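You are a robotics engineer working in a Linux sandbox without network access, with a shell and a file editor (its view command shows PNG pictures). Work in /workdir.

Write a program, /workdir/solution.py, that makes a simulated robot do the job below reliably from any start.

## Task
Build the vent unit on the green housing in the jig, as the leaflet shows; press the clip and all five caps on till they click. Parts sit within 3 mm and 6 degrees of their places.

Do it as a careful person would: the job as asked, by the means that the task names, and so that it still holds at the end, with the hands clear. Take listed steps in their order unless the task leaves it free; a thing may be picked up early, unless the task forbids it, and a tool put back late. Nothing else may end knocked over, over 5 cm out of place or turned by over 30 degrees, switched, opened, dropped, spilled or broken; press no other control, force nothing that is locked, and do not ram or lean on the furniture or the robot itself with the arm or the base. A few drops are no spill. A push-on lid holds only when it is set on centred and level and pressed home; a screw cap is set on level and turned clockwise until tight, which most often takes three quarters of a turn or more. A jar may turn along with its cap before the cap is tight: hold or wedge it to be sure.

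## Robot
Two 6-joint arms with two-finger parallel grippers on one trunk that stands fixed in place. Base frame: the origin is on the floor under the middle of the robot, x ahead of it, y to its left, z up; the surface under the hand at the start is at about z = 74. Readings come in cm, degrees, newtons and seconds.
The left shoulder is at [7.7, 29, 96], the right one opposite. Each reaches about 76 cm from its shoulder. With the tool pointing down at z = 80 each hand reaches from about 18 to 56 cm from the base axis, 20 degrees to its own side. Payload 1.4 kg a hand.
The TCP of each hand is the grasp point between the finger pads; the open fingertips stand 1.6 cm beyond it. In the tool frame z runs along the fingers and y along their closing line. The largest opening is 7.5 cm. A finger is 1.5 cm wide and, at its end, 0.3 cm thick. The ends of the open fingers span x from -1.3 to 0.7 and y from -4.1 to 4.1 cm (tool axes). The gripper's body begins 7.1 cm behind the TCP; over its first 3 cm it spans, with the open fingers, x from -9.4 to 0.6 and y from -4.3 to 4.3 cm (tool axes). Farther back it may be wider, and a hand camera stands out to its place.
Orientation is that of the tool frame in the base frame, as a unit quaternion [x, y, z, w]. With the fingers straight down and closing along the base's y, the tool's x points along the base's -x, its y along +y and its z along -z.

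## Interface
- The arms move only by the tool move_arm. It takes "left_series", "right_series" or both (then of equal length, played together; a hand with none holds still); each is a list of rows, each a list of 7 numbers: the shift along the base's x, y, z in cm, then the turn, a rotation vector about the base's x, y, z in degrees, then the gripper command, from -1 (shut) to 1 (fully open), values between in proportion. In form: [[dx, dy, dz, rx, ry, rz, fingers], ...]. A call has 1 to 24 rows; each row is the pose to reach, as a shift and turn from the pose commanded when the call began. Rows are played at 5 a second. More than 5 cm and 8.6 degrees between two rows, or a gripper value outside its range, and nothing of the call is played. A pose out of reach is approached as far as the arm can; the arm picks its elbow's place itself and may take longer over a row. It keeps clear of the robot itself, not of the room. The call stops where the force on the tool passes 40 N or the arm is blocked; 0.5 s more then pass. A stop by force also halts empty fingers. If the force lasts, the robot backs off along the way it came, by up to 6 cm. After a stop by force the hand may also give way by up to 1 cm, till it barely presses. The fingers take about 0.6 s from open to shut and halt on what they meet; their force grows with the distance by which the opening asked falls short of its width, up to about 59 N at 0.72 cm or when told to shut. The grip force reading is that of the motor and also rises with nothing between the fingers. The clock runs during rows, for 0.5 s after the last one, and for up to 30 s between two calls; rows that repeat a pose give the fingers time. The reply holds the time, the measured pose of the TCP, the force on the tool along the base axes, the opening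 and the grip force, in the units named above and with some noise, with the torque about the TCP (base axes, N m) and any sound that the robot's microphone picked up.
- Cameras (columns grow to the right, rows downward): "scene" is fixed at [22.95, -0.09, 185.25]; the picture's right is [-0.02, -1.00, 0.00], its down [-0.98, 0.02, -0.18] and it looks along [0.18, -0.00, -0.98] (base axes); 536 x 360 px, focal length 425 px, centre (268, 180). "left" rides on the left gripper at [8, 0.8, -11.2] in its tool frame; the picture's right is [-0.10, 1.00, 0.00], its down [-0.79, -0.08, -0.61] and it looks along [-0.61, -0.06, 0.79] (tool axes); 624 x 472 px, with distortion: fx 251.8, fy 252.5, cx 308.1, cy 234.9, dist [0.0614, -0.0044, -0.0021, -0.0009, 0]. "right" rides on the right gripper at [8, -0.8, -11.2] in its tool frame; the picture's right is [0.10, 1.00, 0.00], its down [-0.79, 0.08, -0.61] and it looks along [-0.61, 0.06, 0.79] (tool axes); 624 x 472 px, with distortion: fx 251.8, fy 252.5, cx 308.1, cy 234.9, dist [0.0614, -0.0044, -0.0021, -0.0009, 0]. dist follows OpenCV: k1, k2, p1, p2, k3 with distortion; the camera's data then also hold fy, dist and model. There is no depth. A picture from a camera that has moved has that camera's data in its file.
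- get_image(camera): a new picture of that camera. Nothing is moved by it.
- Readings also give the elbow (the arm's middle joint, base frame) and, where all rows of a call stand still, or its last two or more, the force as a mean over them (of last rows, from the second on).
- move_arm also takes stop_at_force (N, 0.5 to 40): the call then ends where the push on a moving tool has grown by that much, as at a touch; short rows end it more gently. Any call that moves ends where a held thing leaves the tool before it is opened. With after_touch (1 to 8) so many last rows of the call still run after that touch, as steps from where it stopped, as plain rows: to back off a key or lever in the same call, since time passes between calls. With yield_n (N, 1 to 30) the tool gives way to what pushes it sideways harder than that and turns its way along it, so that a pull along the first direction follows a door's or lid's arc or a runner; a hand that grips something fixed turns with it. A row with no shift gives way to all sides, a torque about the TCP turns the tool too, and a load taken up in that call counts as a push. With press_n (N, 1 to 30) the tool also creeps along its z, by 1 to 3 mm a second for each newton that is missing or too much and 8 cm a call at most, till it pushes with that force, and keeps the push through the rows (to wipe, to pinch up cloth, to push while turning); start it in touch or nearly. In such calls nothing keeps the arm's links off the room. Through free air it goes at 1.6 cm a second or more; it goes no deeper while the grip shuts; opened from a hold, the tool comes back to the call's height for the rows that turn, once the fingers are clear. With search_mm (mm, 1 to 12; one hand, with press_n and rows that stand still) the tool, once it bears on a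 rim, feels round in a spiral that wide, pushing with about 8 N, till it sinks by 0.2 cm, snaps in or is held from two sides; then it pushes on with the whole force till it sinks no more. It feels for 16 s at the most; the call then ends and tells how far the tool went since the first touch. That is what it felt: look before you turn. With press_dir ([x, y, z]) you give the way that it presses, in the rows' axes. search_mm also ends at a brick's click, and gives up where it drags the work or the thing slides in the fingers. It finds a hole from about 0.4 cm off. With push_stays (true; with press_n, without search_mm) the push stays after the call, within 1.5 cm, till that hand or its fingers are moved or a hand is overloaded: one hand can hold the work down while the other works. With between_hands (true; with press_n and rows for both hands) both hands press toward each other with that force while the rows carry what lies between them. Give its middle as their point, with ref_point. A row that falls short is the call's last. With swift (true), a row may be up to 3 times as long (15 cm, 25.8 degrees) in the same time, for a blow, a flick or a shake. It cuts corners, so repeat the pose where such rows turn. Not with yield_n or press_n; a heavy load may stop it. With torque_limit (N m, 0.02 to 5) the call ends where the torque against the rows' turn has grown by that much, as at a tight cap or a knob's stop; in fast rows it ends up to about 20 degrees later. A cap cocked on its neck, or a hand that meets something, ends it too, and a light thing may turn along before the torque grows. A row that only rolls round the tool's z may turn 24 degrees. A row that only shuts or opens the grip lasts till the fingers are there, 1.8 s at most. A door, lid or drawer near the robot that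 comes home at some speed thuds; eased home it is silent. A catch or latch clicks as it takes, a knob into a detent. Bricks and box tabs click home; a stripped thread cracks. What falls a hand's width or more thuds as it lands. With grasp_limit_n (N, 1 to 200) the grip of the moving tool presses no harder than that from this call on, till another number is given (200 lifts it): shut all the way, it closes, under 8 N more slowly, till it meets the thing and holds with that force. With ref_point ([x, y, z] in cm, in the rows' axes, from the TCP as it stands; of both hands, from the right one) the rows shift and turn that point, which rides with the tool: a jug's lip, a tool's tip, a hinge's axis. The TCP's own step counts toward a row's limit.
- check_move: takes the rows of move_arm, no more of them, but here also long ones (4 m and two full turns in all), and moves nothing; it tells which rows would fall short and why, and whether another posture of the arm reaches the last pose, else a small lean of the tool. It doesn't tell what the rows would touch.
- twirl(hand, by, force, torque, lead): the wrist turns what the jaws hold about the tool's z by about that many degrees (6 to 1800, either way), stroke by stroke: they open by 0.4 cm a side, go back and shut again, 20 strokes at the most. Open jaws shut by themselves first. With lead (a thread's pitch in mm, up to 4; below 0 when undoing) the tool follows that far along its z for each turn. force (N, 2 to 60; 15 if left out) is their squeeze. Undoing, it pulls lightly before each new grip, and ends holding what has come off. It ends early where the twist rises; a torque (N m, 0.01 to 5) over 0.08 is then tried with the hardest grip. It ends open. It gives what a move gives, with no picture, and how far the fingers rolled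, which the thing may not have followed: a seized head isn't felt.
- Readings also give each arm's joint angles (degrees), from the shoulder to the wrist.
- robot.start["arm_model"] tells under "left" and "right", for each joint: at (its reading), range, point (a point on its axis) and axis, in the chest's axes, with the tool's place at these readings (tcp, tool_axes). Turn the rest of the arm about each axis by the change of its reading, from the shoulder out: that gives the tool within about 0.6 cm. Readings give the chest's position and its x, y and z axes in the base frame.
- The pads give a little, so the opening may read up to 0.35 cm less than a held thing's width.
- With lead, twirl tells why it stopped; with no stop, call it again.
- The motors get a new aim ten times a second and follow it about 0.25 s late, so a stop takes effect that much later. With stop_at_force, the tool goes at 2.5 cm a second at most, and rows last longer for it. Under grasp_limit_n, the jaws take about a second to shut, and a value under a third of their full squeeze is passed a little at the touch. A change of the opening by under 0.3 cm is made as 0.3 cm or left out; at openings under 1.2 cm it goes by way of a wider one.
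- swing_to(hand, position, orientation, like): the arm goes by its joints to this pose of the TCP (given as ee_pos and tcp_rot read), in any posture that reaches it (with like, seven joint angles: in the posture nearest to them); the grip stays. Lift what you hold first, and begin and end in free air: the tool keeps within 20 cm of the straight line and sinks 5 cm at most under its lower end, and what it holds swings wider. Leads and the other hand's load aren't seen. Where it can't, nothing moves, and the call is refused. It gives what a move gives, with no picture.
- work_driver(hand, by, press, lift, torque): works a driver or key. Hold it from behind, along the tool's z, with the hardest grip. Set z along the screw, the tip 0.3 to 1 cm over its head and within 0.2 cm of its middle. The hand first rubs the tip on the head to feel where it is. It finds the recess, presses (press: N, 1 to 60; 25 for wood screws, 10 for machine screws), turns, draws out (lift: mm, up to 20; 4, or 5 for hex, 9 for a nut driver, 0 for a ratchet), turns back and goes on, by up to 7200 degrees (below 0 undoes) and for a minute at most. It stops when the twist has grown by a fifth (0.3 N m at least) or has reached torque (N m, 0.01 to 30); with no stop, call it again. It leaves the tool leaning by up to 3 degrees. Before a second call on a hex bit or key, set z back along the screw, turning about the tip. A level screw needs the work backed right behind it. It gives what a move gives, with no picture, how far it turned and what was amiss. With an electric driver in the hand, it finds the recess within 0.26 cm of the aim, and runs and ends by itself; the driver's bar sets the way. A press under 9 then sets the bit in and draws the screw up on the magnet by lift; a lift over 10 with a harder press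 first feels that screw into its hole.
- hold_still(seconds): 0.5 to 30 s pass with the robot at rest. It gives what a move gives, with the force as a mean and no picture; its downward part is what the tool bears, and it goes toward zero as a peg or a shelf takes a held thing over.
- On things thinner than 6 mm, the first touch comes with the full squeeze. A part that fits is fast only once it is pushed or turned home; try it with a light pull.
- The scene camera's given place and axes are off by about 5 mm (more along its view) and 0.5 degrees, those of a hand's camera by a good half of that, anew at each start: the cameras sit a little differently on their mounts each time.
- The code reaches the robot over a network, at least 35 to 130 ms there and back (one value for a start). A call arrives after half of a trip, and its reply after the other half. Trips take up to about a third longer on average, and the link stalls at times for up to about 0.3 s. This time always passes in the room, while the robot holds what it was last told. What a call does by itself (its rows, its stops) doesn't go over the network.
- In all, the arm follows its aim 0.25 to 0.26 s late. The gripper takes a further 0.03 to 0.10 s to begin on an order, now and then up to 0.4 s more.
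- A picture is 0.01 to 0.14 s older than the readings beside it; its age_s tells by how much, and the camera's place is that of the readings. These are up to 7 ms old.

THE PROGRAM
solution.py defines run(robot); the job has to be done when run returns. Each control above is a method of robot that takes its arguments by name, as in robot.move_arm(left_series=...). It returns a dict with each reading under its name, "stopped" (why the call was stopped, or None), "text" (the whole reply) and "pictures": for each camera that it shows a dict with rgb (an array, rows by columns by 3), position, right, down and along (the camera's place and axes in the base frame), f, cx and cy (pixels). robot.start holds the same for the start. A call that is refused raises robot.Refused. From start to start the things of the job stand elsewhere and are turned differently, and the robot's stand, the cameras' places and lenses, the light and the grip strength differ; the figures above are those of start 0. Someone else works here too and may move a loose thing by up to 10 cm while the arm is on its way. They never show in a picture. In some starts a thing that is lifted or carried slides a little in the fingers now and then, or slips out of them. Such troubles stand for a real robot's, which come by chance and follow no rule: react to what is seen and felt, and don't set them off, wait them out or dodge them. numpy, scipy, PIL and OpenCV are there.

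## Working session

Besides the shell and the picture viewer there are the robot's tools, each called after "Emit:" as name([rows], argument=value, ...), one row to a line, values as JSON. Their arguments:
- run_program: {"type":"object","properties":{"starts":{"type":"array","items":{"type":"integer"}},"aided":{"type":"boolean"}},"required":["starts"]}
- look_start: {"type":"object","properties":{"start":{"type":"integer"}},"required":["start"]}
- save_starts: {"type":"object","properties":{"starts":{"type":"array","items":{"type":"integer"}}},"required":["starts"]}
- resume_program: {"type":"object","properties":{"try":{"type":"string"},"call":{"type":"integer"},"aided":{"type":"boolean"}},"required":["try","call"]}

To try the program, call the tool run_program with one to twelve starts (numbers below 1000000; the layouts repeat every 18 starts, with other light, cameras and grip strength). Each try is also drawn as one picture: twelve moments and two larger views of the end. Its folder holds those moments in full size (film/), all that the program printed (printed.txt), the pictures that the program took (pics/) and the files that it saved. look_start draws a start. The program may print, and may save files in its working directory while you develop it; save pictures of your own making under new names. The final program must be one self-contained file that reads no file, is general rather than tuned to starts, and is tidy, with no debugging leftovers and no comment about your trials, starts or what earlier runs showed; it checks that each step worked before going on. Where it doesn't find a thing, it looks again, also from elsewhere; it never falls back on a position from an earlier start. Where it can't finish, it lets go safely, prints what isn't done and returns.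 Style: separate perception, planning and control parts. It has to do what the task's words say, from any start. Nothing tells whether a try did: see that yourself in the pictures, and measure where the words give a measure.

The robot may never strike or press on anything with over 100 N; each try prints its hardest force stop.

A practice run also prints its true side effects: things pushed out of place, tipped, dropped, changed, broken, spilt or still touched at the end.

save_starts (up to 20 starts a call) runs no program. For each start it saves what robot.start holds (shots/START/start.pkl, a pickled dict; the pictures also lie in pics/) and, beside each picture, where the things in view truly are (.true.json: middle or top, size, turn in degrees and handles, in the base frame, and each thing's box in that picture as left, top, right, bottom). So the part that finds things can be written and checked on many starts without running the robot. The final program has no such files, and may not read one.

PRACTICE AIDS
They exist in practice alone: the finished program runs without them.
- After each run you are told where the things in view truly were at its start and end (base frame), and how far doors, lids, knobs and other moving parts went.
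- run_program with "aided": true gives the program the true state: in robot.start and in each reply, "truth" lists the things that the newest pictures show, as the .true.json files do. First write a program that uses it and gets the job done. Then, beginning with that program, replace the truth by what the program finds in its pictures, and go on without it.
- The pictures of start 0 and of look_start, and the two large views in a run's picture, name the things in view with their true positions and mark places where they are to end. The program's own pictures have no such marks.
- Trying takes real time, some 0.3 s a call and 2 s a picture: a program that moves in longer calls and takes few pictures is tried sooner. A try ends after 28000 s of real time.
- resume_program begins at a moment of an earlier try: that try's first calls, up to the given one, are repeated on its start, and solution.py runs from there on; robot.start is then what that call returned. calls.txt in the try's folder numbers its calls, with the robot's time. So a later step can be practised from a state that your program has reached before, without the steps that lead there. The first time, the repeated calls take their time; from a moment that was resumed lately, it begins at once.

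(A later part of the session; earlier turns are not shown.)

```bash
cd /workdir && cat src/b_shapes.py
```

```text
# ======================================================================================
# Shapes of the things.  Each stands on z = 0 of its own axes.
# ======================================================================================

ANY, TABLE, GREEN, METAL, DARK, SLATE, WHITE, YELLOW, BRASS, ORANGE, BLUE, PLEATS, STEEL, HOLE = range(14)
QUARTERS = (0, 90, 180, 270)

PLATE, FLOOR, POST_TOP, PIN_TOP, SPINDLE_TOP = 9.445, 1.18, 3.61, 6.0, 4.3
PIN_PLACES = [(x, y) for x in (-5.6, 5.6) for y in (-5.6, 5.6)]
SLOT_DISTANCE = 6.3
RACK_TOP, RACK_SLOTS = 1.2, (-6.75, -2.25, 2.25, 6.75)


def square(half, bottom, top, stuff):
    return box((-half, half), (-half, half), (bottom, top), stuff)


def jig_solids():
    solids = [square(PLATE, 0, 0.8, METAL), square(7, 0.8, 1.16, GREEN), Drum(0, 0, 0.3, 1.16, 4.25, STEEL)]
    solids += [Drum(x, y, 0.29, POST_TOP, 5.93, GREEN) for x, y in PIN_PLACES]
    for yaw in QUARTERS:
        solids.append(box((4.26, 7), (4.26, 7), (1.16, POST_TOP), GREEN, yaw))
        for side in (-1, 1):
            solids.append(box((7.07, 8.06), (side * 4.04, side * 6.59), (0.8, 1.99), DARK, yaw))
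            solids += [box(rib, (side * 3.7, side * 4.26), (1.16, POST_TOP), GREEN, yaw)
                       for rib in ((5.71, 5.93), (6.67, 7))]
    return solids


def rack_solids():
    rails = [box((-2.5, 2.5), (y + side * 0.35, y + side * 0.69), (1.12, 2.3), DARK)
             for y in RACK_SLOTS for side in (-1, 1)]
    return rails + [box((-3.5, 3.5), (-8.88, 8.88), (0, 1.12), DARK)]


def hole(x, y, radius, height):
    return Drum(x, y, radius, height, height + 0.005, HOLE)


def stack(stuff, *steps):
    """Drums on top of each other, each given by its radius and its top."""
    bottoms = [0] + [top for _, top in steps]
    return [Drum(0, 0, radius, bottom, top, stuff) for (radius, top), bottom in zip(steps, bottoms)]


def cover_solids():
    corners = [(sx * x, sy * y, z) for sx in (-1, 1) for sy in (-1, 1) for x, y in ((7, 6.66), (6.66, 7))
               for z in (0, 0.26)]
    return ([Block(corners, GREEN), Drum(0, 0, 1.3, 0.26, 2.06, GREEN), hole(0, 0, 0.89, 2.06)]
            + [hole(x, y, 0.375, 0.26) for x, y in PIN_PLACES])


class Kind:
    """A kind of part: its shape, and how it is held.

    width is the size between the fingers, tips the height of the fingertips over its underside, squeeze the
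    grip in newtons, and period the turn after which it looks the same (0 if it is round).
    """

    def __init__(self, name, count, stuff, solids, width, tips, squeeze, period=0):
        self.name, self.count, self.stuff = name, count, stuff
        self.width, self.tips, self.squeeze, self.period = width, tips, squeeze, period
        self.shape = Shape(solids, 0.25 if period else 0.15)
        self.radius, self.height = self.shape.high[0], self.shape.high[2]


BUSH = Kind("brass bush", 1, BRASS, stack(BRASS, (1.0, 0.26), (0.59, 2.48)) + [hole(0, 0, 0.32, 2.48)],
            width=1.2, tips=1.1, squeeze=30)
FAN = Kind("fan wheel", 1, SLATE,
           stack(SLATE, (4.2, 0.19), (1.19, 2.18)) + [hole(0, 0, 0.64, 2.18), Drum(0, 0, 3.9, 0.3, 1.0, ANY)],
           width=2.4, tips=1.1, squeeze=30)
CLIP = Kind("spindle clip", 1, YELLOW, stack(YELLOW, (0.9, 0.8), (0.78, 0.93)), width=1.8, tips=0.2, squeeze=30)
FILTER = Kind("filter", 4, BLUE,
              [box((-4.2, 4.2), (-0.25, 0.25), (0, 3.5), BLUE), box((-3.7, 3.7), (-0.255, 0.255), (0.6, 3.09), PLEATS)],
              width=0.5, tips=2.0, squeeze=25, period=180)
DAMPER = Kind("rubber damper", 4, DARK, stack(DARK, (0.9, 1.2)) + [hole(0, 0, 0.42, 1.2)],
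              width=1.8, tips=0.3, squeeze=12)
COVER = Kind("cover", 1, GREEN, cover_solids(), width=2.6, tips=0.7, squeeze=40, period=90)
CAP = Kind("corner cap", 4, WHITE, stack(WHITE, (0.8, 1.22), (0.68, 1.37)), width=1.6, tips=0.4, squeeze=30)
DUST_CAP = Kind("dust cap", 1, ORANGE, stack(ORANGE, (1.7, 1.33), (1.58, 1.47)), width=3.4, tips=0.4, squeeze=30)
KINDS = (BUSH, FAN, CLIP, FILTER, DAMPER, COVER, CAP, DUST_CAP)

# Where a part goes, and the height of its underside when it first meets what guides it there.
Seat = namedtuple("Seat", "kind pose entry")
SEATS = ([Seat(BUSH, pose([0, 0, FLOOR]), SPINDLE_TOP), Seat(FAN, pose([0, 0, 1.43]), 3.66),
          Seat(CLIP, pose([0, 0, 3.7]), SPINDLE_TOP)]
         + [Seat(FILTER, flat_pose([0, 0, 0], yaw) @ pose([0, SLOT_DISTANCE, FLOOR]), POST_TOP)
            for yaw in (-90, 180, 0, 90)]
         + [Seat(DAMPER, pose([x, y, POST_TOP]), PIN_TOP) for x, y in PIN_PLACES]
         + [Seat(COVER, pose([0, 0, 4.81]), PIN_TOP)]
         + [Seat(CAP, pose([x, y, 5.07]), PIN_TOP) for x, y in PIN_PLACES]
         + [Seat(DUST_CAP, pose([0, 0, 5.7]), 6.87)])

JIG = Shape(jig_solids())
RACK = Shape(rack_solids())
TABLE_TOP = Shape([square(200, -2, -1, TABLE)], 100)

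# Sections through a finger in the tool's axes: z, front x, back x, inner y and outer y.
FINGER_SECTIONS = ((1.6, 0.54, -0.67, 0.0, 0.28), (-0.87, 0.48, -2.63, 0.0, 0.76), (-2.8, 0.52, -4.78, 0.2, 1.49),
                   (-4.3, 0.52, -6.1, 0.2, 2.13), (-5.15, 0.52, -9.3, 0.2, 2.45))
TIP, TIP_FRONT = FINGER_SECTIONS[0][:2]
WIDEST = 7.5
CAMERA_BODY = Block([(x, y, z) for y in (-2, 2) for x, z in
                     ((8.85, -10.55), (10.1, -12.3), (8.45, -13.6), (0, -12.6), (0, -11.5))], ANY)


def hand_shape(opening):
    return _hand_shape(round(opening * 50) / 50)


@lru_cache(maxsize=None)
def _hand_shape(opening):
    solids = []
    for side in (-1, 1):
        rings = [[(x, side * (opening / 2 + y), z) for x in (front, back) for y in (inner, outer)]
                 for z, front, back, inner, outer in FINGER_SECTIONS]
        solids += [Block(a + b, SLATE) for a, b in zip(rings, rings[1:])]
    half = max(4.5, opening / 2 + 2.7)
    body = [box((-9.5, 0.8), (-half, half), (-9.5, -5.0), ANY), box((-8, 0.5), (-4, 4), (-20, -9.5), ANY)]
    return Shape(solids + body, 0.2)


class Part:
    """One part, and where it is believed to be."""

    def __init__(self, kind, place, score=0.0):
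        self.kind, self.pose, self.score = kind, place, score
        self.information = None

    def thing(self):
        return self.kind.shape, self.pose


class Bench:
    """All that is known of the things, in the jig's axes, whose origin is on the table under the spindle."""

    def __init__(self):
        self.loose, self.fitted = [], []
        self.rack = None
        self.walls, self.off_table = np.zeros((0, 3)), np.zeros((0, 2))

    def is_table(self, point, radius):
        return np.linalg.norm(self.off_table - point[:2], axis=1).min(initial=np.inf) > radius

    def is_open_table(self, point):
        """Whether a point is over the table, and over neither the jig nor the rack."""
        on_rack = self.rack is not None and np.all(np.abs(apply(inverse(self.rack), point))[:2] < RACK.high[:2] + 0.4)
        return np.abs(point[:2]).max() > PLATE + 0.4 and not on_rack

    def unit_things(self):
        return [(JIG, np.eye(4))] + [part.thing() for part in self.fitted]

    def table_things(self, without=None):
        things = [part.thing() for part in self.loose if part is not without]
        return things + ([] if self.rack is None else [(RACK, self.rack)])

    def things(self, without=None):
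        return self.unit_things() + self.table_things(without)

    def loose_of(self, kind):
        return [part for part in self.loose if part.kind is kind]

    def missing(self):
        known = [part.kind for part in self.loose + self.fitted]
        return [kind for kind in KINDS if known.count(kind) < kind.count]
```

```bash
cd /workdir && cat src/c_vision.py
```

```text
# ======================================================================================
# Perception: pictures, edges and fits
# ======================================================================================

GAMMA = 2.2
SWELL = 0.3
TABLE_TINT = np.array([-0.18, 0.14])
# For each stuff, the ranges of log(red / green), log(blue / green) and brightness (the table's is 1).
LOOKS = {
    ANY: ((-9, 9), (-9, 9), (0.001, 99)),
    TABLE: ((-0.32, -0.09), (0.06, 0.26), (0.4, 1.9)),
    GREEN: ((-0.55, -0.09), (-0.75, -0.17), (0.25, 3.0)),
    METAL: ((-0.06, 0.14), (-0.15, 0.06), (0.65, 4.0)),
    DARK: ((-0.2, 0.25), (-0.25, 0.2), (0.001, 0.6)),
    SLATE: ((-0.2, 0.2), (-0.22, 0.12), (0.03, 1.0)),
    WHITE: ((-0.05, 0.15), (-0.17, 0.05), (0.85, 4.0)),
    YELLOW: ((0.05, 0.35), (-3.0, -0.6), (0.5, 3.0)),
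    BRASS: ((0.1, 0.6), (-2.5, -0.4), (0.15, 3.0)),
    ORANGE: ((0.55, 1.5), (-2.0, -0.4), (0.2, 2.0)),
    BLUE: ((-1.5, -0.38), (0.28, 0.8), (0.15, 1.6)),
    PLEATS: ((-0.12, 0.2), (-0.25, 0.08), (0.15, 2.0)),
    STEEL: ((-0.25, 0.15), (-0.35, 0.1), (0.4, 3.0)),
    HOLE: ((-9, 9), (-9, 9), (0.001, 1.2)),
}
LOOK_RANGES = np.array([[a, b, np.log(light)] for _, (a, b, light) in sorted(LOOKS.items())], np.float32)
LOOK_MARGINS = np.array([0.04, 0.04, 0.15], np.float32)


def tint_of(rgb):
    logs = np.log(np.maximum(rgb, 0) + 4)
    return np.stack([logs[..., 0] - logs[..., 1], logs[..., 2] - logs[..., 1], logs[..., 1]], -1)


class Picture:
    """A camera's picture, with its colours measured against those of the table."""

    def __init__(self, data):
        self.lens = Lens(data)
        self.rgb = data["rgb"].astype(np.float32)
        axes = Rotation.from_matrix(np.array([data["right"], data["down"], data["along"]]).T).as_matrix()
        self.given = pose(data["position"], axes)
        self.maps = {}
        self.smooth = cv2.GaussianBlur(self.rgb, (0, 0), 0.7)
        tint = tint_of(cv2.resize(self.rgb, None, fx=0.25, fy=0.25, interpolation=cv2.INTER_AREA)).reshape(-1, 3)
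        table = tint[(np.abs(tint[:, :2] - TABLE_TINT).max(1) < 0.1) & (tint[:, 2] > np.log(50))]
        self.balance = np.zeros(3, np.float32) + [0, 0, np.log(100)]
        if len(table) > 100:
            self.balance = np.median(table, 0) - np.r_[TABLE_TINT, 0]

    def likeness(self, rgb, stuff):
        """From 0 to 1: how well colours go with a stuff."""
        tint, ranges = tint_of(rgb) - self.balance, LOOK_RANGES[stuff]
        beyond = np.maximum(np.maximum(ranges[..., 0] - tint, tint - ranges[..., 1]), 0) / LOOK_MARGINS
        return np.exp(-0.5 * (beyond ** 2).sum(-1))

    def map_of(self, stuff):
        if stuff not in self.maps:
            self.maps[stuff] = self.likeness(self.smooth, stuff).astype(np.float32)
        return self.maps[stuff]

    def grid(self, step):
        """Rays through every so many pixels, as rows and columns."""
        rows, columns = np.mgrid[0:self.lens.height:step, 0:self.lens.width:step]
        return self.lens.rays(np.stack([columns, rows], -1))

    def hidden_by(self, things, step=4):
        """Which pixels these things cover, with a small margin."""
        rays = self.grid(step)
        hit = cast(things, np.zeros(3), rays.reshape(-1, 3))[3].reshape(rays.shape[:2]) >= 0
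        hit = np.kron(hit, np.ones((step, step))).astype(np.uint8)[:self.lens.height, :self.lens.width]
        return cv2.dilate(hit, np.ones((step + 1, step + 1), np.uint8), anchor=(0, 0)) > 0

    def colours(self, pixels):
        pixels = np.asarray(pixels, np.float32)
        rows = pixels.reshape(len(pixels), -1, 2)
        found = cv2.remap(self.rgb, rows[..., 0], rows[..., 1], cv2.INTER_CUBIC, borderMode=cv2.BORDER_REPLICATE)
        return found.reshape(pixels.shape[:-1] + (3,))


class Edges:
    """Edge points that a picture ought to show of some things, and where it has them.

    Things are (shape, pose) pairs in the camera's axes; the others hide them or stand behind them.
    """

    STEP = 0.5
    SIDE = 2.0

    def __init__(self, picture, things, others):
        self.picture = picture
        lens, scene, eye = picture.lens, things + others, np.zeros(3)
        points, ways, ids = [], [], []
        for shape, T in things:
            p, w, facing = shape.outline(inverse(T)[:3, 3])
            points.append(apply(T, p[facing]))
            ways.append(w[facing] @ T[:3, :3].T)
            ids.append(np.flatnonzero(facing))
        points, ways, ids = np.vstack(points), np.vstack(ways), np.concatenate(ids)
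        pixels, distance = lens.project(points), np.linalg.norm(points, axis=1)
        along = lens.project(points + 0.01 * ways) - pixels
        keep = (points[:, 2] > 2) & lens.shows(pixels, 5) & (np.linalg.norm(along, axis=1) * points[:, 2] > 0.6)
        keep[keep] = cast(scene, eye, unit(points[keep]))[0] > distance[keep] - 0.12
        points, pixels, along, distance, ids = points[keep], pixels[keep], unit(along[keep]), distance[keep], ids[keep]
        across = np.stack([-along[:, 1], along[:, 0]], 1)
        probes = lens.rays(pixels + np.array([-2.4, -0.5, 0.5, 2.4])[:, None, None] * across).reshape(-1, 3)
        depth, stuff, normal, index = (a.reshape((4, len(points)) + a.shape[1:]) for a in cast(scene, eye, probes))

        def alike(a, b, cosine):
            return (stuff[a] == stuff[b]) & (((normal[a] * normal[b]).sum(1) > cosine) | (stuff[a] == ANY))

        own = (index >= 0) & (index < len(things)) & (np.abs(depth - distance) < 0.6)
        keep = own[1:3].any(0) & ~(own & (stuff == ANY)).any(0) & (depth.min(0) > distance - 1.5)
        clean = alike(0, 1, 0.3) & alike(2, 3, 0.3)
        border = (stuff[1] != stuff[2]) & (stuff[0] == stuff[1]) & (stuff[2] == stuff[3])
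        keep &= border | (clean & ~alike(1, 2, 0.8))
        self.trust = np.where(border & clean, 1.0, 0.4)[keep]
        self.points, self.across, self.ids = points[keep], across[keep], ids[keep]
        self.stuffs, self.outward = stuff[1:3, keep], (1.0 * own[1] - own[2])[keep]
        self.pixels, self.quality, self.weights = pixels[keep], 0 * self.trust, 0 * self.trust

    def search(self, motion, reach):
        """Looks across each edge, up to reach pixels from where this motion puts it."""
        if not len(self.points):
            return
        start = self.picture.lens.project(apply(motion, self.points))
        side = int(self.SIDE / self.STEP)
        count = int(np.ceil(reach / self.STEP)) + side + 2
        offsets = np.arange(-count, count + 1) * self.STEP
        line = start[:, None] + offsets[:, None] * self.across[:, None]
        along = self.across[:, None, ::-1] * [1, -1]
        profile = sum(self.picture.colours(line + k * along) for k in (-1, 0, 1)) / 3
        before, after, offsets = profile[:, :-2 * side], profile[:, 2 * side:], offsets[side:-side]
        light = np.maximum(profile, 1) ** GAMMA
        slope = gaussian_filter1d(light, 1.3, axis=1, order=1)[:, side:-side] / self.STEP
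        sharpness = np.maximum((slope * unit(light[:, 2 * side:] - light[:, :-2 * side])).sum(-1), 0)
        strength = sharpness / (GAMMA * np.maximum((before + after).mean(-1) / 2, 20) ** (GAMMA - 1))
        like_before, like_after = (
            maximum_filter1d(self.picture.likeness(profile, stuff[:, None]), 4, axis=1, origin=origin)
            for stuff, origin in zip(self.stuffs, (1, -2)))
        fitting = (0.03 + like_before[:, :-2 * side]) * (0.03 + like_after[:, 2 * side:])
        peak = (sharpness[:, 1:-1] >= sharpness[:, :-2]) & (sharpness[:, 1:-1] > sharpness[:, 2:])
        quality = (strength ** 2 / (strength ** 2 + 7 ** 2) * np.sqrt(fitting))[:, 1:-1] * peak
        best = (quality * np.exp(-0.5 * (offsets[1:-1] / reach) ** 2)).argmax(1)
        each = np.arange(len(best))
        left, middle, right = (sharpness[each, best + k] for k in range(3))
        shift = np.clip(0.5 * (left - right) / np.minimum(left - 2 * middle + right, -1e-6), -0.5, 0.5)
        self.pixels = start + (offsets[best + 1] + shift * self.STEP)[:, None] * self.across
        self.quality = quality[each, best] * self.picture.lens.shows(self.pixels, 3)
        self.weights = self.quality * self.trust

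    def misses(self, motion, swell=0.0):
        """By how many pixels the edges, moved and with their outlines swollen, miss those found."""
        pixels = self.picture.lens.project(apply(motion, self.points))
        return ((pixels - self.pixels) * self.across).sum(1) + swell * self.outward

    def support(self, swell):
        """The share of the edges between different stuffs that the picture bears out."""
        plain = self.stuffs[0] != self.stuffs[1]
        if not plain.any():
            return 0.0
        return float(np.mean(((np.abs(self.misses(np.eye(4), swell)) < 1) & (self.quality > 0.25))[plain]))


def robust_fit(misses, weights, start, prior, scale, rounds=4):
    """Minimises weighted misses, discounting those beyond scale, with a prior information matrix about zero.

    Returns the solution and its information matrix.
    """
    x = np.array(start, float)
    for _ in range(rounds):
        r = misses(x)
        J = np.stack([(misses(x + 1e-3 * e) - r) / 1e-3 for e in np.eye(len(x))], 1)
        w = weights / (1 + (r / scale) ** 2) ** 2 / max(scale, 1.0) ** 2
        information = J.T @ (J * w[:, None]) + prior
        x -= np.linalg.solve(information, J.T @ (w * r) + prior @ x)
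    return x, information


def information_of(*spread):
    return np.diag(1 / np.square(np.array(spread, float)))


Fit = namedtuple("Fit", "pose information support edges")


def fit_edges(picture, pivot, things, others, prior, reach, start=np.zeros(6)):
    """Moves things together, about a pivot, till their edges lie on those in the picture.

    All poses are in the camera's axes.  The prior is the information on the pivot's step beforehand.
    The fit holds the pivot's new pose.  As blur makes things look bigger or smaller, their swell is fitted too.
    """
    step, prior, back = np.r_[start, 0], block_diag(prior, SWELL ** -2), inverse(pivot)
    for k, r in enumerate([r for r in (16, 11, 8, 5, 3.5) if r <= reach] + [2.5, 1.5]):
        if k == 0 or r in (8, 2.5):
            drawn = nudged(pivot, step[:6])
            edges = Edges(picture, [(shape, drawn @ back @ T) for shape, T in things], others)

        def motion(x, undo=inverse(drawn)):
            return nudged(pivot, x[:6]) @ undo

        edges.search(motion(step), r)
        step, information = robust_fit(lambda x: edges.misses(motion(x), x[6]), edges.weights, step, prior, 0.55 * r)
    edges.points = apply(motion(step), edges.points)
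    information = np.linalg.inv(np.linalg.inv(information)[:6, :6])
    return Fit(nudged(pivot, step[:6]), information, edges.support(step[6]), edges)


def seen_from(camera, things):
    back = inverse(camera)
    return [(shape, back @ T) for shape, T in things]


def rough_turn(picture, things, others, span):
    """The turn about the camera, up to span degrees, that lays the colours of the jig best on the picture."""
    rays = picture.grid(5).reshape(-1, 3)
    stuff = cast(things, np.zeros(3), rays)[1]
    free = ~picture.hidden_by(others)[::5, ::5]
    green, table = (cv2.GaussianBlur(picture.map_of(s), (0, 0), 2)[::5, ::5] for s in (GREEN, TABLE))
    marks = [(rays[chosen][::1 + chosen.sum() // 300], chosen.sum() * free * scores) for chosen, scores in
             ((stuff == GREEN, 2 * green - 1), ((stuff == METAL) | (stuff == DARK), 0.6 - 1.2 * (green + table)))
             if chosen.any()]
    best = np.zeros(3)
    for size, count in ((2.5, int(np.ceil(span / 2.5))), (1.0, 1), (0.4, 1)):
        options = best + size * np.array(list(itertools.product(range(-count, count + 1), repeat=3)))
        turns = Rotation.from_rotvec(options, degrees=True).as_matrix().transpose(0, 2, 1)
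        total = np.zeros(len(options))
        for some, scores in marks:
            pixels = picture.lens.project(some @ turns) / 5
            total += map_coordinates(scores, [pixels[..., 1], pixels[..., 0]], order=1).mean(1)
        best = options[total.argmax()]
    return np.r_[0, 0, 0, best]
```

```bash
cd /workdir && cat src/c_wfind.py
```

```text
# ======================================================================================
# Perception: finding the things
# ======================================================================================

TABLE_HEIGHT = 74.0
CELL = 0.4
GRID = np.stack(np.meshgrid(np.arange(-45, 90, CELL), np.arange(-75, 70, CELL), indexing="ij"), -1)
ROUGH = information_of(0.6, 0.6, 0.15, 0.3, 0.3, 4)


def ring(inner, outer):
    return lambda x, y: (np.maximum(abs(x), abs(y)) >= inner) & (np.maximum(abs(x), abs(y)) < outer)


# How the larger things look from above: for each of their colours, its height and where it lies.
JIG_MARKS = ((GREEN, 1.5, ring(0, 6.3)), (METAL, 0.8, ring(8.2, 9.2)), (TABLE, 0, ring(10.2, 11.4)))
COVER_MARKS = ((GREEN, 0.3, ring(0, 6.7)), (TABLE, 0, ring(7.4, 8.6)))
RACK_MARKS = ((BLUE, RACK_TOP + FILTER.height, lambda x, y: (abs(x) < 4.2) & (abs(abs(abs(y) - 4.5) - 2.25) < 0.3)),
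              (SLATE, RACK_TOP, lambda x, y: (abs(x) < 3.5) & (abs(y) < 8.8)),
              (TABLE, 0, lambda x, y: (abs(x) < 6) & (abs(y) < 11) & ((abs(x) > 4.8) | (abs(y) > 9.6))))


class View:
    """A picture, its camera's pose, and the hand that is in front of it (in the camera's axes)."""

    def __init__(self, picture, camera, hand):
        self.picture, self.camera, self.hand = picture, camera, hand

    @cached_property
    def free(self):
        return ~self.picture.hidden_by(self.hand)

    def around(self, things):
        return self.hand + seen_from(self.camera, things + [(TABLE_TOP, np.eye(4))])

    def fit(self, shape, place, prior, others, reach):
        """Fits one thing, starting from place."""
        seen = inverse(self.camera) @ place
        fit = fit_edges(self.picture, seen, [(shape, seen)], self.around(others), prior, reach)
        return fit._replace(pose=self.camera @ fit.pose)

    def pixels_of(self, points):
        """Where points lie in the picture, and whether they are in plain view there."""
        seen = apply(inverse(self.camera), points)
        pixels = self.picture.lens.project(seen)
        shown = self.picture.lens.shows(pixels, 2) & (seen[..., 2] > 0.4 * np.linalg.norm(seen, axis=-1))
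        column, row = np.moveaxis(np.where(shown[..., None], pixels.round(), 0).astype(int), -1, 0)
        return (row, column), shown & self.free[row, column]

    def from_above(self, stuff, height):
        """For each cell of the grid at this height: 1 where it shows the stuff, -1 where not, 0 if unseen."""
        pixels, shown = self.pixels_of(np.dstack([GRID, np.full(GRID.shape[:2], height)]))
        return ((2 * self.picture.map_of(stuff)[pixels] - 1) * shown).astype(np.float32)

    def point_at(self, pixel, height):
        ray = self.camera[:3, :3] @ self.picture.lens.rays(pixel)
        return self.camera[:3, 3] + ray * (height - self.camera[2, 3]) / min(ray[2], -0.05)

    def has_table_round(self, point, kind):
        angles = np.radians(np.arange(0, 360, 15))
        pixels, shown = self.pixels_of((kind.radius + 0.7) * np.c_[np.cos(angles), np.sin(angles), 0 * angles]
                                       + point * [1, 1, 0])
        return (self.picture.map_of(TABLE)[pixels] * shown).sum() > 0.35 * shown.sum()

    def worth(self, place):
        """How well this view can tell where a thing is: the more, the nearer and the more from above."""
        sight = self.camera[:3, 3] - place[:3, 3]
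        return min(30 * sight[2] / (sight @ sight), 1.0)

    def share_of(self, stuff, shape, place):
        """The share of a thing's visible area that has this stuff's colour; None if it is out of sight."""
        seen = inverse(self.camera) @ place
        corners = self.picture.lens.project(apply(seen, list(itertools.product(*zip(shape.low, shape.high)))))
        pixels = np.stack(np.meshgrid(*np.linspace(corners.min(0), corners.max(0), 24).T), -1).reshape(-1, 2)
        pixels = pixels[self.picture.lens.shows(pixels)]
        _, met, _, index = cast([(shape, seen)] + self.hand, np.zeros(3), self.picture.lens.rays(pixels))
        pixels = pixels[(index == 0) & (met == stuff)]
        if len(pixels) < 12 or seen[2, 3] < 2:
            return None
        return float(self.picture.likeness(self.picture.colours(pixels), stuff).mean())


def match_marks(view, marks, period, table=0.0):
    """The flat pose at which marks agree best with a view, and how well (up to 1)."""
    maps = [view.from_above(stuff, table + height) for stuff, height, _ in marks]
    cells = CELL * np.stack(np.mgrid[-40:41, -40:41], -1)
    best = (None, -1.0)
    for yaw in np.arange(-period / 2, period / 2, 5.0):
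        x, y = np.moveaxis(cells @ turn([0, 0, yaw])[:2, :2], -1, 0)
        scores = sum(cv2.filter2D(seen, -1, inside(x, y) / inside(x, y).sum(), borderType=cv2.BORDER_CONSTANT)
                     for seen, (_, _, inside) in zip(maps, marks)) / len(marks)
        if scores.max() > best[1]:
            best = (flat_pose(np.r_[GRID.reshape(-1, 2)[scores.argmax()], table], yaw), float(scores.max()))
    return best


def level(place, height):
    return flat_pose([place[0, 3], place[1, 3], height], yaw_of(place))


def find_by_marks(view, marks, period, things_at, others, shifts=(0,)):
    """Finds a larger thing; things_at gives its shapes for a pose.  Returns its pose and a score, or None.

    shifts are steps along its y by which it could be mistaken.
    """
    if view.picture.map_of(marks[0][0]).sum() < 150:
        return None
    place, score = match_marks(view, marks, period)
    if score < 0.3:
        return None
    starts = [inverse(view.camera) @ place @ pose([0, shift, 0]) for shift in shifts]
    fits = [fit_edges(view.picture, seen, things_at(seen), view.around(others), ROUGH, 8) for seen in starts]
    fit = max(fits, key=lambda fit: fit.support * (len(fit.edges.points) > 80))
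    if fit.support < 0.5 or len(fit.edges.points) <= 80:
        return None
    return level(view.camera @ fit.pose, 0), fit.support * score * view.worth(place)


def filter_places(rack):
    return [rack @ pose([0, y, RACK_TOP]) for y in RACK_SLOTS]


def find_rack(view, bench):
    def things_at(rack):
        return [(RACK, rack)] + [(FILTER.shape, place) for place in filter_places(rack)]

    return find_by_marks(view, RACK_MARKS, 180, things_at, bench.unit_things(), (0, -4.5, 4.5))


def find_cover(view, bench):
    found = find_by_marks(view, COVER_MARKS, 90, lambda place: [(COVER.shape, place)], bench.unit_things())
    return [Part(COVER, *found)] if found and np.abs(found[0][:2, 3]).max() > PLATE else []


def find_round(view, kind, bench):
    """Round parts of a kind that stand on the table: blobs of its colour and size whose outline fits."""
    mask = ((view.picture.map_of(kind.stuff) - view.picture.map_of(TABLE) > 0.4) & view.free).astype(np.uint8)
    mask = cv2.morphologyEx(mask, cv2.MORPH_OPEN, np.ones((2, 2), np.uint8))
    _, _, sizes, middles = cv2.connectedComponentsWithStats(mask)
    fixed, found = bench.unit_things() + ([] if bench.rack is None else [(RACK, bench.rack)]), []
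    for area, middle in zip(sizes[1:, cv2.CC_STAT_AREA], middles[1:]):
        point = view.point_at(middle, min(kind.height / 2, 0.8))
        seen = apply(inverse(view.camera), point)
        usual = np.pi * (kind.radius * view.picture.lens.focal[0]) ** 2 * np.linalg.norm(seen) / seen[2] ** 3
        if not 0.25 < area / usual < 3.5 or usual < 30 or not bench.is_open_table(point):
            continue
        fit = view.fit(kind.shape, pose([point[0], point[1], 0]), ROUGH, fixed, 8 if kind is FAN else 5)
        share = view.share_of(kind.stuff, kind.shape, fit.pose) or 0
        if fit.support > 0.6 and share > 0.4 and len(fit.edges.points) > 15 and view.has_table_round(point, kind):
            found.append(Part(kind, pose([*fit.pose[:2, 3], 0]), fit.support * share * view.worth(fit.pose)))
    return found


def find_parts(view, kind, bench):
    if kind is COVER:
        return find_cover(view, bench)
    if kind is not FILTER:
        return find_round(view, kind, bench)
    places = [] if bench.rack is None else filter_places(bench.rack)
    return [Part(FILTER, place, 1.0) for place in places if (view.share_of(BLUE, FILTER.shape, place) or 0) > 0.3]


def gap_between(a, b):
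    return np.linalg.norm(a[:2, 3] - b[:2, 3])


def merge_sightings(sightings, known):
    """The likeliest parts among sightings from several views, as many as are lacking beside the known ones."""
    groups = []
    for seen in sorted(sightings, key=lambda part: -part.score):
        same = [group for group in groups if group.kind is seen.kind and gap_between(group.pose, seen.pose) < 1.2]
        if same:
            same[0].score += seen.score
        else:
            groups.append(Part(seen.kind, seen.pose, seen.score))
    chosen = list(known)
    for group in sorted(groups, key=lambda part: -part.score):
        taken = any(gap_between(group.pose, part.pose) < (4 if part.kind is FAN else 1.2) for part in chosen)
        if not taken and sum(part.kind is group.kind for part in chosen) < group.kind.count:
            chosen.append(group)
    return chosen[len(known):]


def find_walls(views):
    """Points on the front of what stands up white from the table, such as the leaflet."""
    white, table = (sum(view.from_above(stuff, 0) > 0.3 for view in views) for stuff in (WHITE, TABLE))
    blocked = ((white > 1) & (table == 0) & (np.abs(GRID).max(-1) > PLATE + 5)).astype(np.uint8)
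    blocked = cv2.morphologyEx(blocked, cv2.MORPH_OPEN, np.ones((7, 7), np.uint8))
    depth = CELL * cv2.distanceTransform(cv2.dilate(blocked, np.ones((3, 3), np.uint8)), cv2.DIST_L2, 3)[::3, ::3]
    near = (depth > 0) & (depth < 6)
    return np.c_[GRID[::3, ::3][near], 4 * depth[near]]


def find_off_table(views):
    """Points, at the table's height, that aren't known to be on it."""
    table = (sum(view.from_above(TABLE, 0) > 0.3 for view in views) > 0).astype(np.uint8)
    return GRID[::2, ::2][cv2.morphologyEx(table, cv2.MORPH_CLOSE, np.ones((15, 15), np.uint8))[::2, ::2] == 0]


def guess_jig(scene, hand_views):
    """The jig's pose in the base frame, roughly, from views whose cameras are given in that frame."""
    place, score = match_marks(scene, JIG_MARKS, 90, TABLE_HEIGHT)
    others = [match_marks(view, JIG_MARKS, 90, TABLE_HEIGHT) for view in hand_views]
    return max([(place, 2 * score if score > 0.42 else 0)] + others, key=lambda found: found[1])[0]


def find_camera(view, bench, doubt):
    """Where a view's camera truly is, from the edges of the jig; doubt is how many degrees it may be off."""
    things = seen_from(view.camera, bench.unit_things())
    start = rough_turn(view.picture, things, view.hand, doubt) if doubt > 2 else np.zeros(6)
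    spread = min(doubt, 4)
    prior = information_of(*[0.15 + spread / 3] * 3, *[spread] * 3)
    fit = fit_edges(view.picture, np.eye(4), things, view.around(bench.table_things()), prior, 5 + 2 * spread, start)
    return fit._replace(pose=view.camera @ inverse(fit.pose))


def loosened(information, shift, angle):
    """The information on a pose after it may have changed by so much."""
    return np.linalg.inv(np.linalg.inv(information) + np.diag(np.square([shift] * 3 + [angle] * 3)))


def find_mount(picture, mount, opening):
    """The camera's true pose on the tool, from how it sees the fingers."""
    tool, prior = inverse(mount), information_of(0.25, 0.25, 0.3, 0.2, 0.2, 0.2)
    starts = [np.r_[shift, 0, 0, 0] for shift in [np.zeros(3), *(0.35 * np.eye(3)), *(-0.35 * np.eye(3))]]
    fits = [fit_edges(picture, tool, [(hand_shape(opening), tool)], [], prior, 8, start) for start in starts]
    best = max(fits, key=lambda fit: fit.support)
    return inverse(best.pose), best.support
```

```bash
cd /workdir && cat src/d_kinematics.py src/e_plan.py
```

```text
# ======================================================================================
# Planning: the arms' kinematics and their calibration
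# ======================================================================================


class Chain:
    """An arm's joints as the robot describes them.  Works on rows of joint angles."""

    def __init__(self, start, side):
        model = start["arm_model"][side]
        ranges = np.array(model["range"], float)
        self.used = np.flatnonzero(ranges[:, 1] > ranges[:, 0])
        self.limits, self.home = ranges[self.used].T, np.array(model["at"])[self.used]
        chest = pose(start["chest position"], np.array(start["chest axes"]).T)
        self.points = apply(chest, np.array(model["point"])[self.used])
        self.axes = unit(np.array(model["axis"])[self.used] @ chest[:3, :3].T)
        self.end = chest @ pose(model["tcp"], Rotation.from_matrix(np.array(model["tool_axes"]).T).as_matrix())
        self.cross = np.cross(np.eye(3), self.axes[:, None])
        upper, fore = np.diff(self.points[1:4], axis=0)
        self.straight = self.home[2] - np.degrees(np.arctan2(np.cross(upper, fore) @ self.axes[2], upper @ fore))

    def links(self, joints):
        """The tool's poses, and the points and axes of the joints."""
        angles = np.radians(np.reshape(joints, (-1, 6)) - self.home)[..., None, None]
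        turns = np.eye(3) + np.sin(angles) * self.cross + (1 - np.cos(angles)) * (self.cross @ self.cross)
        steps = np.tile(np.eye(4), turns.shape[:2] + (1, 1))
        steps[..., :3, :3], steps[..., :3, 3] = turns, self.points - (turns @ self.points[..., None])[..., 0]
        for k in range(1, 6):
            steps[:, k] = steps[:, k - 1] @ steps[:, k]
        points = (steps[..., :3, :3] @ self.points[..., None])[..., 0] + steps[..., :3, 3]
        return steps[:, 5] @ self.end, points, (steps[..., :3, :3] @ self.axes[..., None])[..., 0]

    def forward(self, joints):
        return self.links(joints)[0].reshape(np.shape(joints)[:-1] + (4, 4))

    def solve(self, tools, seed=None, margin=0.0, offsets=0.0):
        """Joint angles that, with offsets added, come nearest to these poses, and by how far they miss them."""
        goals = np.reshape(tools, (-1, 4, 4))
        joints = np.tile(self.home if seed is None else seed, (len(goals), 1))
        if seed is None:
            wrist, aim = self.points[4] - self.points[0], apply(goals @ inverse(self.end), self.points[4]) - self.points[0]
            joints[:, 0] += self.axes[0, 2] * wrap(heading_of(aim) - heading_of(wrist))
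        low, high = self.limits + [[margin], [-margin]]
        low[2] = max(low[2], self.straight + 2 * margin)
        misses, busy = np.zeros(len(goals)), np.arange(len(goals))
        for _ in range(30):
            now, points, axes = self.links(joints[busy] + offsets)
            twist = Rotation.from_matrix(goals[busy, :3, :3] @ now[:, :3, :3].transpose(0, 2, 1)).as_rotvec()
            error = np.hstack([goals[busy, :3, 3] - now[:, :3, 3], 20 * twist])
            misses[busy] = np.linalg.norm(error, axis=1)
            J = np.concatenate([np.cross(axes, now[:, None, :3, 3] - points), 20 * axes], 2)
            damping = (0.01 + 0.3 * np.minimum(misses[busy], 10))[:, None, None] * np.eye(6)
            step = np.degrees(np.linalg.solve(J @ J.transpose(0, 2, 1) + damping, J @ error[..., None]))[..., 0]
            step *= 20 / np.maximum(np.abs(step).max(1, keepdims=True), 20)
            moved = np.clip(joints[busy] + step, low, high)
            going = np.abs(moved - joints[busy]).max(1) > 2e-3
            joints[busy], busy = moved, busy[going]
            if not len(busy):
                break
        return joints.reshape(np.shape(tools)[:-2] + (6,)), misses.reshape(np.shape(tools)[:-2])

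    def slack(self, joints):
        """How many degrees these joint angles keep from their limits and from a straight elbow."""
        room = np.minimum(joints - self.limits[0], self.limits[1] - joints).min(-1)
        return np.minimum(room, (joints[..., 2] - self.straight) / 2)


class Calibration:
    """Where a hand's camera truly is, in the jig's axes, at given joint readings; learnt from views of the jig."""

    # Spreads of the joints' offsets, of their sag, of the base's pose and of the camera's mount.
    SPREAD = np.r_[0.7, 1, 1, 3.5, 3, 3.5, 0.01, 0.7, 0.7, 0.7, 0.5, 0.2,
                   3, 3, 1, 0.2, 0.2, 2.5, 0.35, 0.35, 0.35, 0.35, 0.35, 0.35]
    SCATTER = np.square([0.06, 0.06, 0.06, 0.12, 0.12, 0.12])
    LEVERS = np.array([50, 50, 30, 15, 15, 5])

    def __init__(self, chain, base, mount):
        self.chain, self.base, self.mount = chain, base, mount
        self.errors = np.zeros(len(self.SPREAD))
        self.joints, self.cameras, self.weights = [], [], []

    def _bends(self, joints):
        tools, points, axes = self.chain.links(joints)
        weight = apply(tools, [-3.5, 0, -11])[:, None]
        return (np.cross(weight - points, -UP) * axes).sum(-1) / self.LEVERS

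    def _cameras(self, joints, bends, errors):
        tools = self.chain.forward(joints + errors[:6] + errors[6:12] * bends)
        return nudged(self.base, errors[12:18]) @ tools @ nudged(self.mount, errors[18:])

    def camera(self, joints):
        return self._cameras(joints, self._bends(joints)[0], self.errors)

    def solve(self, cameras, seed=None, margin=0.0):
        """The joint readings at which the camera has these poses, and by how far they miss them."""
        base, mount = nudged(self.base, self.errors[12:18]), nudged(self.mount, self.errors[18:])
        joints, misses = self.chain.solve(inverse(base) @ cameras @ inverse(mount), seed, margin, self.errors[:6])
        return joints - self.errors[6:12] * self._bends(joints).reshape(joints.shape), misses

    def learn(self, joints, camera, information):
        self.joints.append(joints)
        self.cameras.append(inverse(camera))
        covariance = np.linalg.inv(information) + np.diag(self.SCATTER)
        self.weights.append(np.linalg.cholesky(np.linalg.inv(covariance)).T)
        joints, backs, weights = np.array(self.joints), np.array(self.cameras), np.array(self.weights)
        bends = self._bends(joints)

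        def misses(x):
            D = backs @ self._cameras(joints, bends, x)
            steps = np.hstack([D[:, :3, 3], Rotation.from_matrix(D[:, :3, :3]).as_rotvec(degrees=True)])
            return (weights @ steps[..., None]).ravel()

        for scale in (30, 4) if len(joints) < 8 else (4,):
            self.errors = robust_fit(misses, scale ** 2, self.errors, information_of(*self.SPREAD), scale, 2)[0]


# ======================================================================================
# Planning: grasps, views and ways
# ======================================================================================

LEANS = (-14, 0, 7, 14, 21, 27, 32, 37, 42, 46, 50, 54)
TRAVEL = 8.0
MARGIN = 2.5

Transfer = namedtuple("Transfer", "cost arm grasp place")


def hand_axes(yaw, lean):
    """The tool's axes when it points down, leant by so much toward a heading."""
    return turn([0, 0, yaw]) @ turn([0, -lean, 0]) @ np.diag([-1.0, 1.0, -1.0])


def grasp_of(kind, yaw, lean, along=0.0):
    """The tool's pose in the axes of the part that it holds."""
    axes = hand_axes(0, lean)
    pad = axes @ [0.6 * np.sin(np.radians(lean)) - 0.05, 0, TIP]
    lowest = min(axes[2] @ [x, 0, TIP] for x in FINGER_SECTIONS[0][1:3])
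    return flat_pose([0, 0, 0], yaw) @ pose([along - pad[0], 0, kind.tips - lowest], axes)


@lru_cache(maxsize=None)
def grasps_of(kind):
    """A row of grasps, all round the part, for each way of holding it; and what speaks against each row."""
    yaws, alongs = ((0, 180), (0, -1.5, -3)) if kind is FILTER else (range(0, 360, 10), (0,))
    ways = list(itertools.product(LEANS, alongs))
    grasps = np.array([[grasp_of(kind, yaw, lean, along) for yaw in yaws] for lean, along in ways])
    return grasps, np.array([(lean / 18) ** 2 + (along / 3) ** 2 for lean, along in ways])


@lru_cache(maxsize=None)
def hand_bounds(opening):
    """The planes that bound each piece of a hand, with room round its body and its camera, and all its corners."""
    blocks = hand_shape(opening).blocks + [CAMERA_BODY]
    planes = np.array([np.resize(b.planes, (8, 4)) - [0, 0, 0, 0.5 * (b.stuff == ANY)] for b in blocks], np.float32)
    return planes, np.vstack([b.corners for b in blocks])


class Obstacles:
    """Points on the things that a hand must not meet."""

    def __init__(self, bench, without=None):
        points = np.vstack([apply(T, shape.rows[:, :3]) for shape, T in bench.things(without)])
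        points = points[np.unique((points / 0.35).round(), axis=0, return_index=True)[1]]
        points = points[points[:, 2] > 0.1]
        self.points = np.vstack([points, bench.walls]).astype(np.float32)
        self.room = np.r_[np.zeros(len(points)), np.full(len(bench.walls), 2.0)]

    def clearance(self, tool, opening):
        """How far a hand stays from all things, and its camera from the table."""
        planes, _ = hand_bounds(opening)
        points = apply(inverse(tool), self.points).astype(np.float32)
        near = np.all((points > [-14, -11, -24]) & (points < [14, 11, 5]), axis=1)
        gaps = (planes[..., :3] @ points[near].T + planes[..., 3:]).max(1) - self.room[near]
        return min(gaps.min(initial=3.0), apply(tool, CAMERA_BODY.corners)[:, 2].min() - 0.2)


def effort(arm, tools, obstacles, opening):
    """How awkward each of these poses is for an arm; infinite where it can't have them."""
    flat = tools.reshape(-1, 4, 4)
    costs = np.full(len(flat), np.inf)
    outward = heading_of(flat[:, :3, 3] - arm.foot())
    twist = wrap(heading_of(-flat[:, :3, 0]) - outward)
    tried = np.flatnonzero(np.abs(twist) < 112)
    joints, misses = arm.solve(np.array([flat[tried], flat[tried] + pose(3 * UP) - np.eye(4)]), margin=MARGIN)
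    slack = arm.chain.slack(joints).min(0)
    for k, miss, room in zip(tried, misses.max(0), slack):
        gap = obstacles.clearance(flat[k], opening) if miss < 0.05 else 0
        if gap > 0.1:
            costs[k] = 6 / room + 0.5 / min(gap, 1.5) + (twist[k] / 70) ** 2
    return costs.reshape(tools.shape[:-2])


def open_for(kind):
    """How wide the fingers are when they come to a part, and when they leave it."""
    return kind.width + 2.0, kind.width + 0.9


def pick_efforts(arm, kind, place, obstacles):
    return effort(arm, place @ grasps_of(kind)[0], obstacles, open_for(kind)[0])


def put_efforts(arm, kind, place, obstacles):
    return effort(arm, place @ grasps_of(kind)[0], obstacles, open_for(kind)[1])


def best_transfer(arm, kind, picks, puts, target):
    """The best grasp for taking a part and setting it on a target, turned in any way that looks the same."""
    grasps, drawbacks = grasps_of(kind)
    count = grasps.shape[1]
    steps = range(0, count, max(count * kind.period // 360, 1))
    costs = np.array([picks + np.roll(puts, -step, 1) for step in steps]) + drawbacks[:, None]
    step, way, yaw = np.unravel_index(costs.argmin(), costs.shape)
    return Transfer(costs.min(), arm, grasps[way, yaw], target @ flat_pose([0, 0, 0], steps[step] * 360 / count))


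def approaches_to(seat):
    """Poses at which a part can be let go for a seat, and what speaks against each.

    A damper slides the last bit down its pin.  A filter may go in tilted, and then drops into its slot.
    """
    if seat.kind is DAMPER:
        return [(seat.pose, 0.0), (shifted(seat.pose, 0.5 * UP), 1.0), (shifted(seat.pose, UP), 1.5)]
    if seat.kind is not FILTER:
        return [(seat.pose, 0.0)]
    options = [(seat.pose, 0.0)]
    for tilt in (-5, 5, -10, 10, -14, 14, -18, 18):
        depth = min(0.17 / np.tan(np.radians(abs(tilt))), 1.6)
        mouth = seat.pose @ pose((seat.entry - FLOOR - depth / 2) * UP, turn([tilt, 0, 0]))
        options.append((mouth @ pose(-depth / 2 * UP), 1 + (tilt / 7) ** 2))
    return options


def free_spots(bench, part):
    """Places on the table, near the jig, where a part can be set down to be taken anew."""
    obstacles = Obstacles(bench, part).points
    spots = np.array([(x, y, 0) for x in range(-18, 7, 3) for y in range(-24, 25, 3)], float)
    room = np.linalg.norm(spots[:, None, :2] - obstacles[:, :2], axis=2).min(1) - part.kind.radius
    return [pose(spot) for spot in spots[room > 2.8] if bench.is_table(spot, part.kind.radius + 1.5)]


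def plan_transfer(arms, bench, part, seat):
    """The next move of a part: to its seat, or else to a spot from where that is easier.

    Returns the transfer, or None, and whether it goes to the seat.
    """
    kind, obstacles = part.kind, Obstacles(bench, part)
    picks = {arm: pick_efforts(arm, kind, part.pose, obstacles) for arm in arms}
    puts = [(arm, put_efforts(arm, kind, target, obstacles) + drawback, target)
            for arm in arms for target, drawback in approaches_to(seat)]

    def to_seat(picks):
        return min((best_transfer(arm, kind, picks[arm], *put) for arm, *put in puts), key=lambda t: t.cost)

    best, direct = to_seat(picks), True
    limit = best.cost - 1.5
    if best.cost > 7 and kind is not FILTER:
        spots = sorted(free_spots(bench, part), key=lambda spot: sum(gap_between(spot, pose(a.foot())) ** 2 for a in arms))
        for spot in spots[:18:3]:
            there = {arm: pick_efforts(arm, kind, spot, obstacles) for arm in arms}
            first = min((best_transfer(arm, kind, picks[arm], there[arm], spot) for arm in arms), key=lambda t: t.cost)
            cost = 0.3 * first.cost + to_seat(there).cost
            if cost < limit:
                best, direct, limit = first, False, cost
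    return (best if np.isfinite(best.cost) else None), direct


def plan_view(arm, obstacles, point, distance, lean, twist=0.0):
    """Joint angles at which a hand's camera has a point in plain view under its fingers; None if there are none."""
    outward = heading_of(point - arm.foot())
    sight = unit([-0.3, 0, 1])
    options = itertools.product((0, 8, -8, 16, -16, 24, 32), (0, 4, 8), (twist, twist / 2, 0))
    for more_lean, farther, yaw in sorted(options, key=lambda o: abs(o[0]) + o[1] + abs(o[2] - twist)):
        axes = hand_axes(outward + yaw, lean + more_lean)
        tool = pose(point - axes @ ((distance + farther) * sight + arm.mount[:3, 3]), axes)
        joints, miss = arm.solve(tool, margin=2 * MARGIN)
        if miss < 0.05 and lowest_point(tool, arm.opening) > TRAVEL and obstacles.clearance(tool, WIDEST) > 1.5:
            return joints
    return None


def lowest_point(tool, opening, load=None):
    """The height of the lowest point of a hand and of the part that it holds, whose pose is in the tool's axes."""
    points = hand_bounds(round(opening, 1))[1]
    if load is not None:
        points = np.vstack([points, apply(load.pose, load.kind.shape.rows[::3, :3])])
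    return apply(tool, points)[:, 2].min()


def straight_way(arm, start, tool):
    """Joint angles along a straight line from where these joint angles hold the tool to another pose."""
    begin = arm.tool_at(start)
    step = step_between(begin, tool)
    count = int(np.linalg.norm(step[:3]) + np.linalg.norm(step[3:]) / 3) + 1
    return arm.solve(np.array([nudged(begin, step * k / count) for k in range(1, count + 1)]), start, 0.6)[0]


def plan_way(arm, obstacles, goal, load=None):
    """Joint angles that lead up, across over everything, and down to the goal's joint angles."""
    ways = []
    for higher, back in ((0, 0), (2, 0), (2, 6), (6, 12), (12, 12)):
        ends = []
        for joints in (arm.joints, goal):
            tool = arm.tool_at(joints)
            rise = max(TRAVEL + higher - lowest_point(tool, arm.opening, load), 0)
            ends.append(np.vstack([joints, straight_way(arm, joints, shifted(tool, rise * UP))]))
        across = np.linspace(ends[0][-1], ends[1][-1], 13)[1:-1]
        tools = np.array([arm.tool_at(joints) for joints in across])
        for tool, share in zip(tools, np.sin(np.linspace(0, np.pi, 13)[1:-1])):
            tool[:3, 3] += back * share * unit((arm.foot() - tool[:3, 3]) * [1, 1, 0])
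            tool[2, 3] += max(TRAVEL + higher - lowest_point(tool, arm.opening, load), 0)
        across = np.array([arm.solve(tool, seed, MARGIN)[0] for tool, seed in zip(tools, across)])
        gap = min(obstacles.clearance(arm.tool_at(joints), round(arm.opening, 1)) for joints in across)
        ways.append((gap, np.vstack([ends[0], across, ends[1][::-1]])))
        if gap > 0.5:
            break
    return max(ways, key=lambda way: way[0])[1]


def timed(chain, way, pace):
    """Rows of joint angles along a way, evenly spaced, that set off and arrive gently."""
    tools = chain.forward(way)
    turns = Rotation.from_matrix(tools[1:, :3, :3] @ tools[:-1, :3, :3].transpose(0, 2, 1)).magnitude()
    lengths = np.max([np.abs(np.diff(way, axis=0)[:, :3]).max(1) / 4.5, np.abs(np.diff(way, axis=0)).max(1) / 7,
                      np.linalg.norm(np.diff(tools[:, :3, 3], axis=0), axis=1) / 3.8, np.degrees(turns) / 7], 0)
    marks = np.r_[0, np.cumsum(lengths + 1e-6)] / pace
    for count in itertools.count(1):
        speeds = np.minimum(1, np.minimum(np.arange(count) + 1, count - np.arange(count)) / 3)
        if speeds.sum() >= marks[-1]:
            break
    at = np.cumsum(speeds) / speeds.sum() * marks[-1]
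    return np.stack([np.interp(at, marks, angles) for angles in way.T], 1)
```

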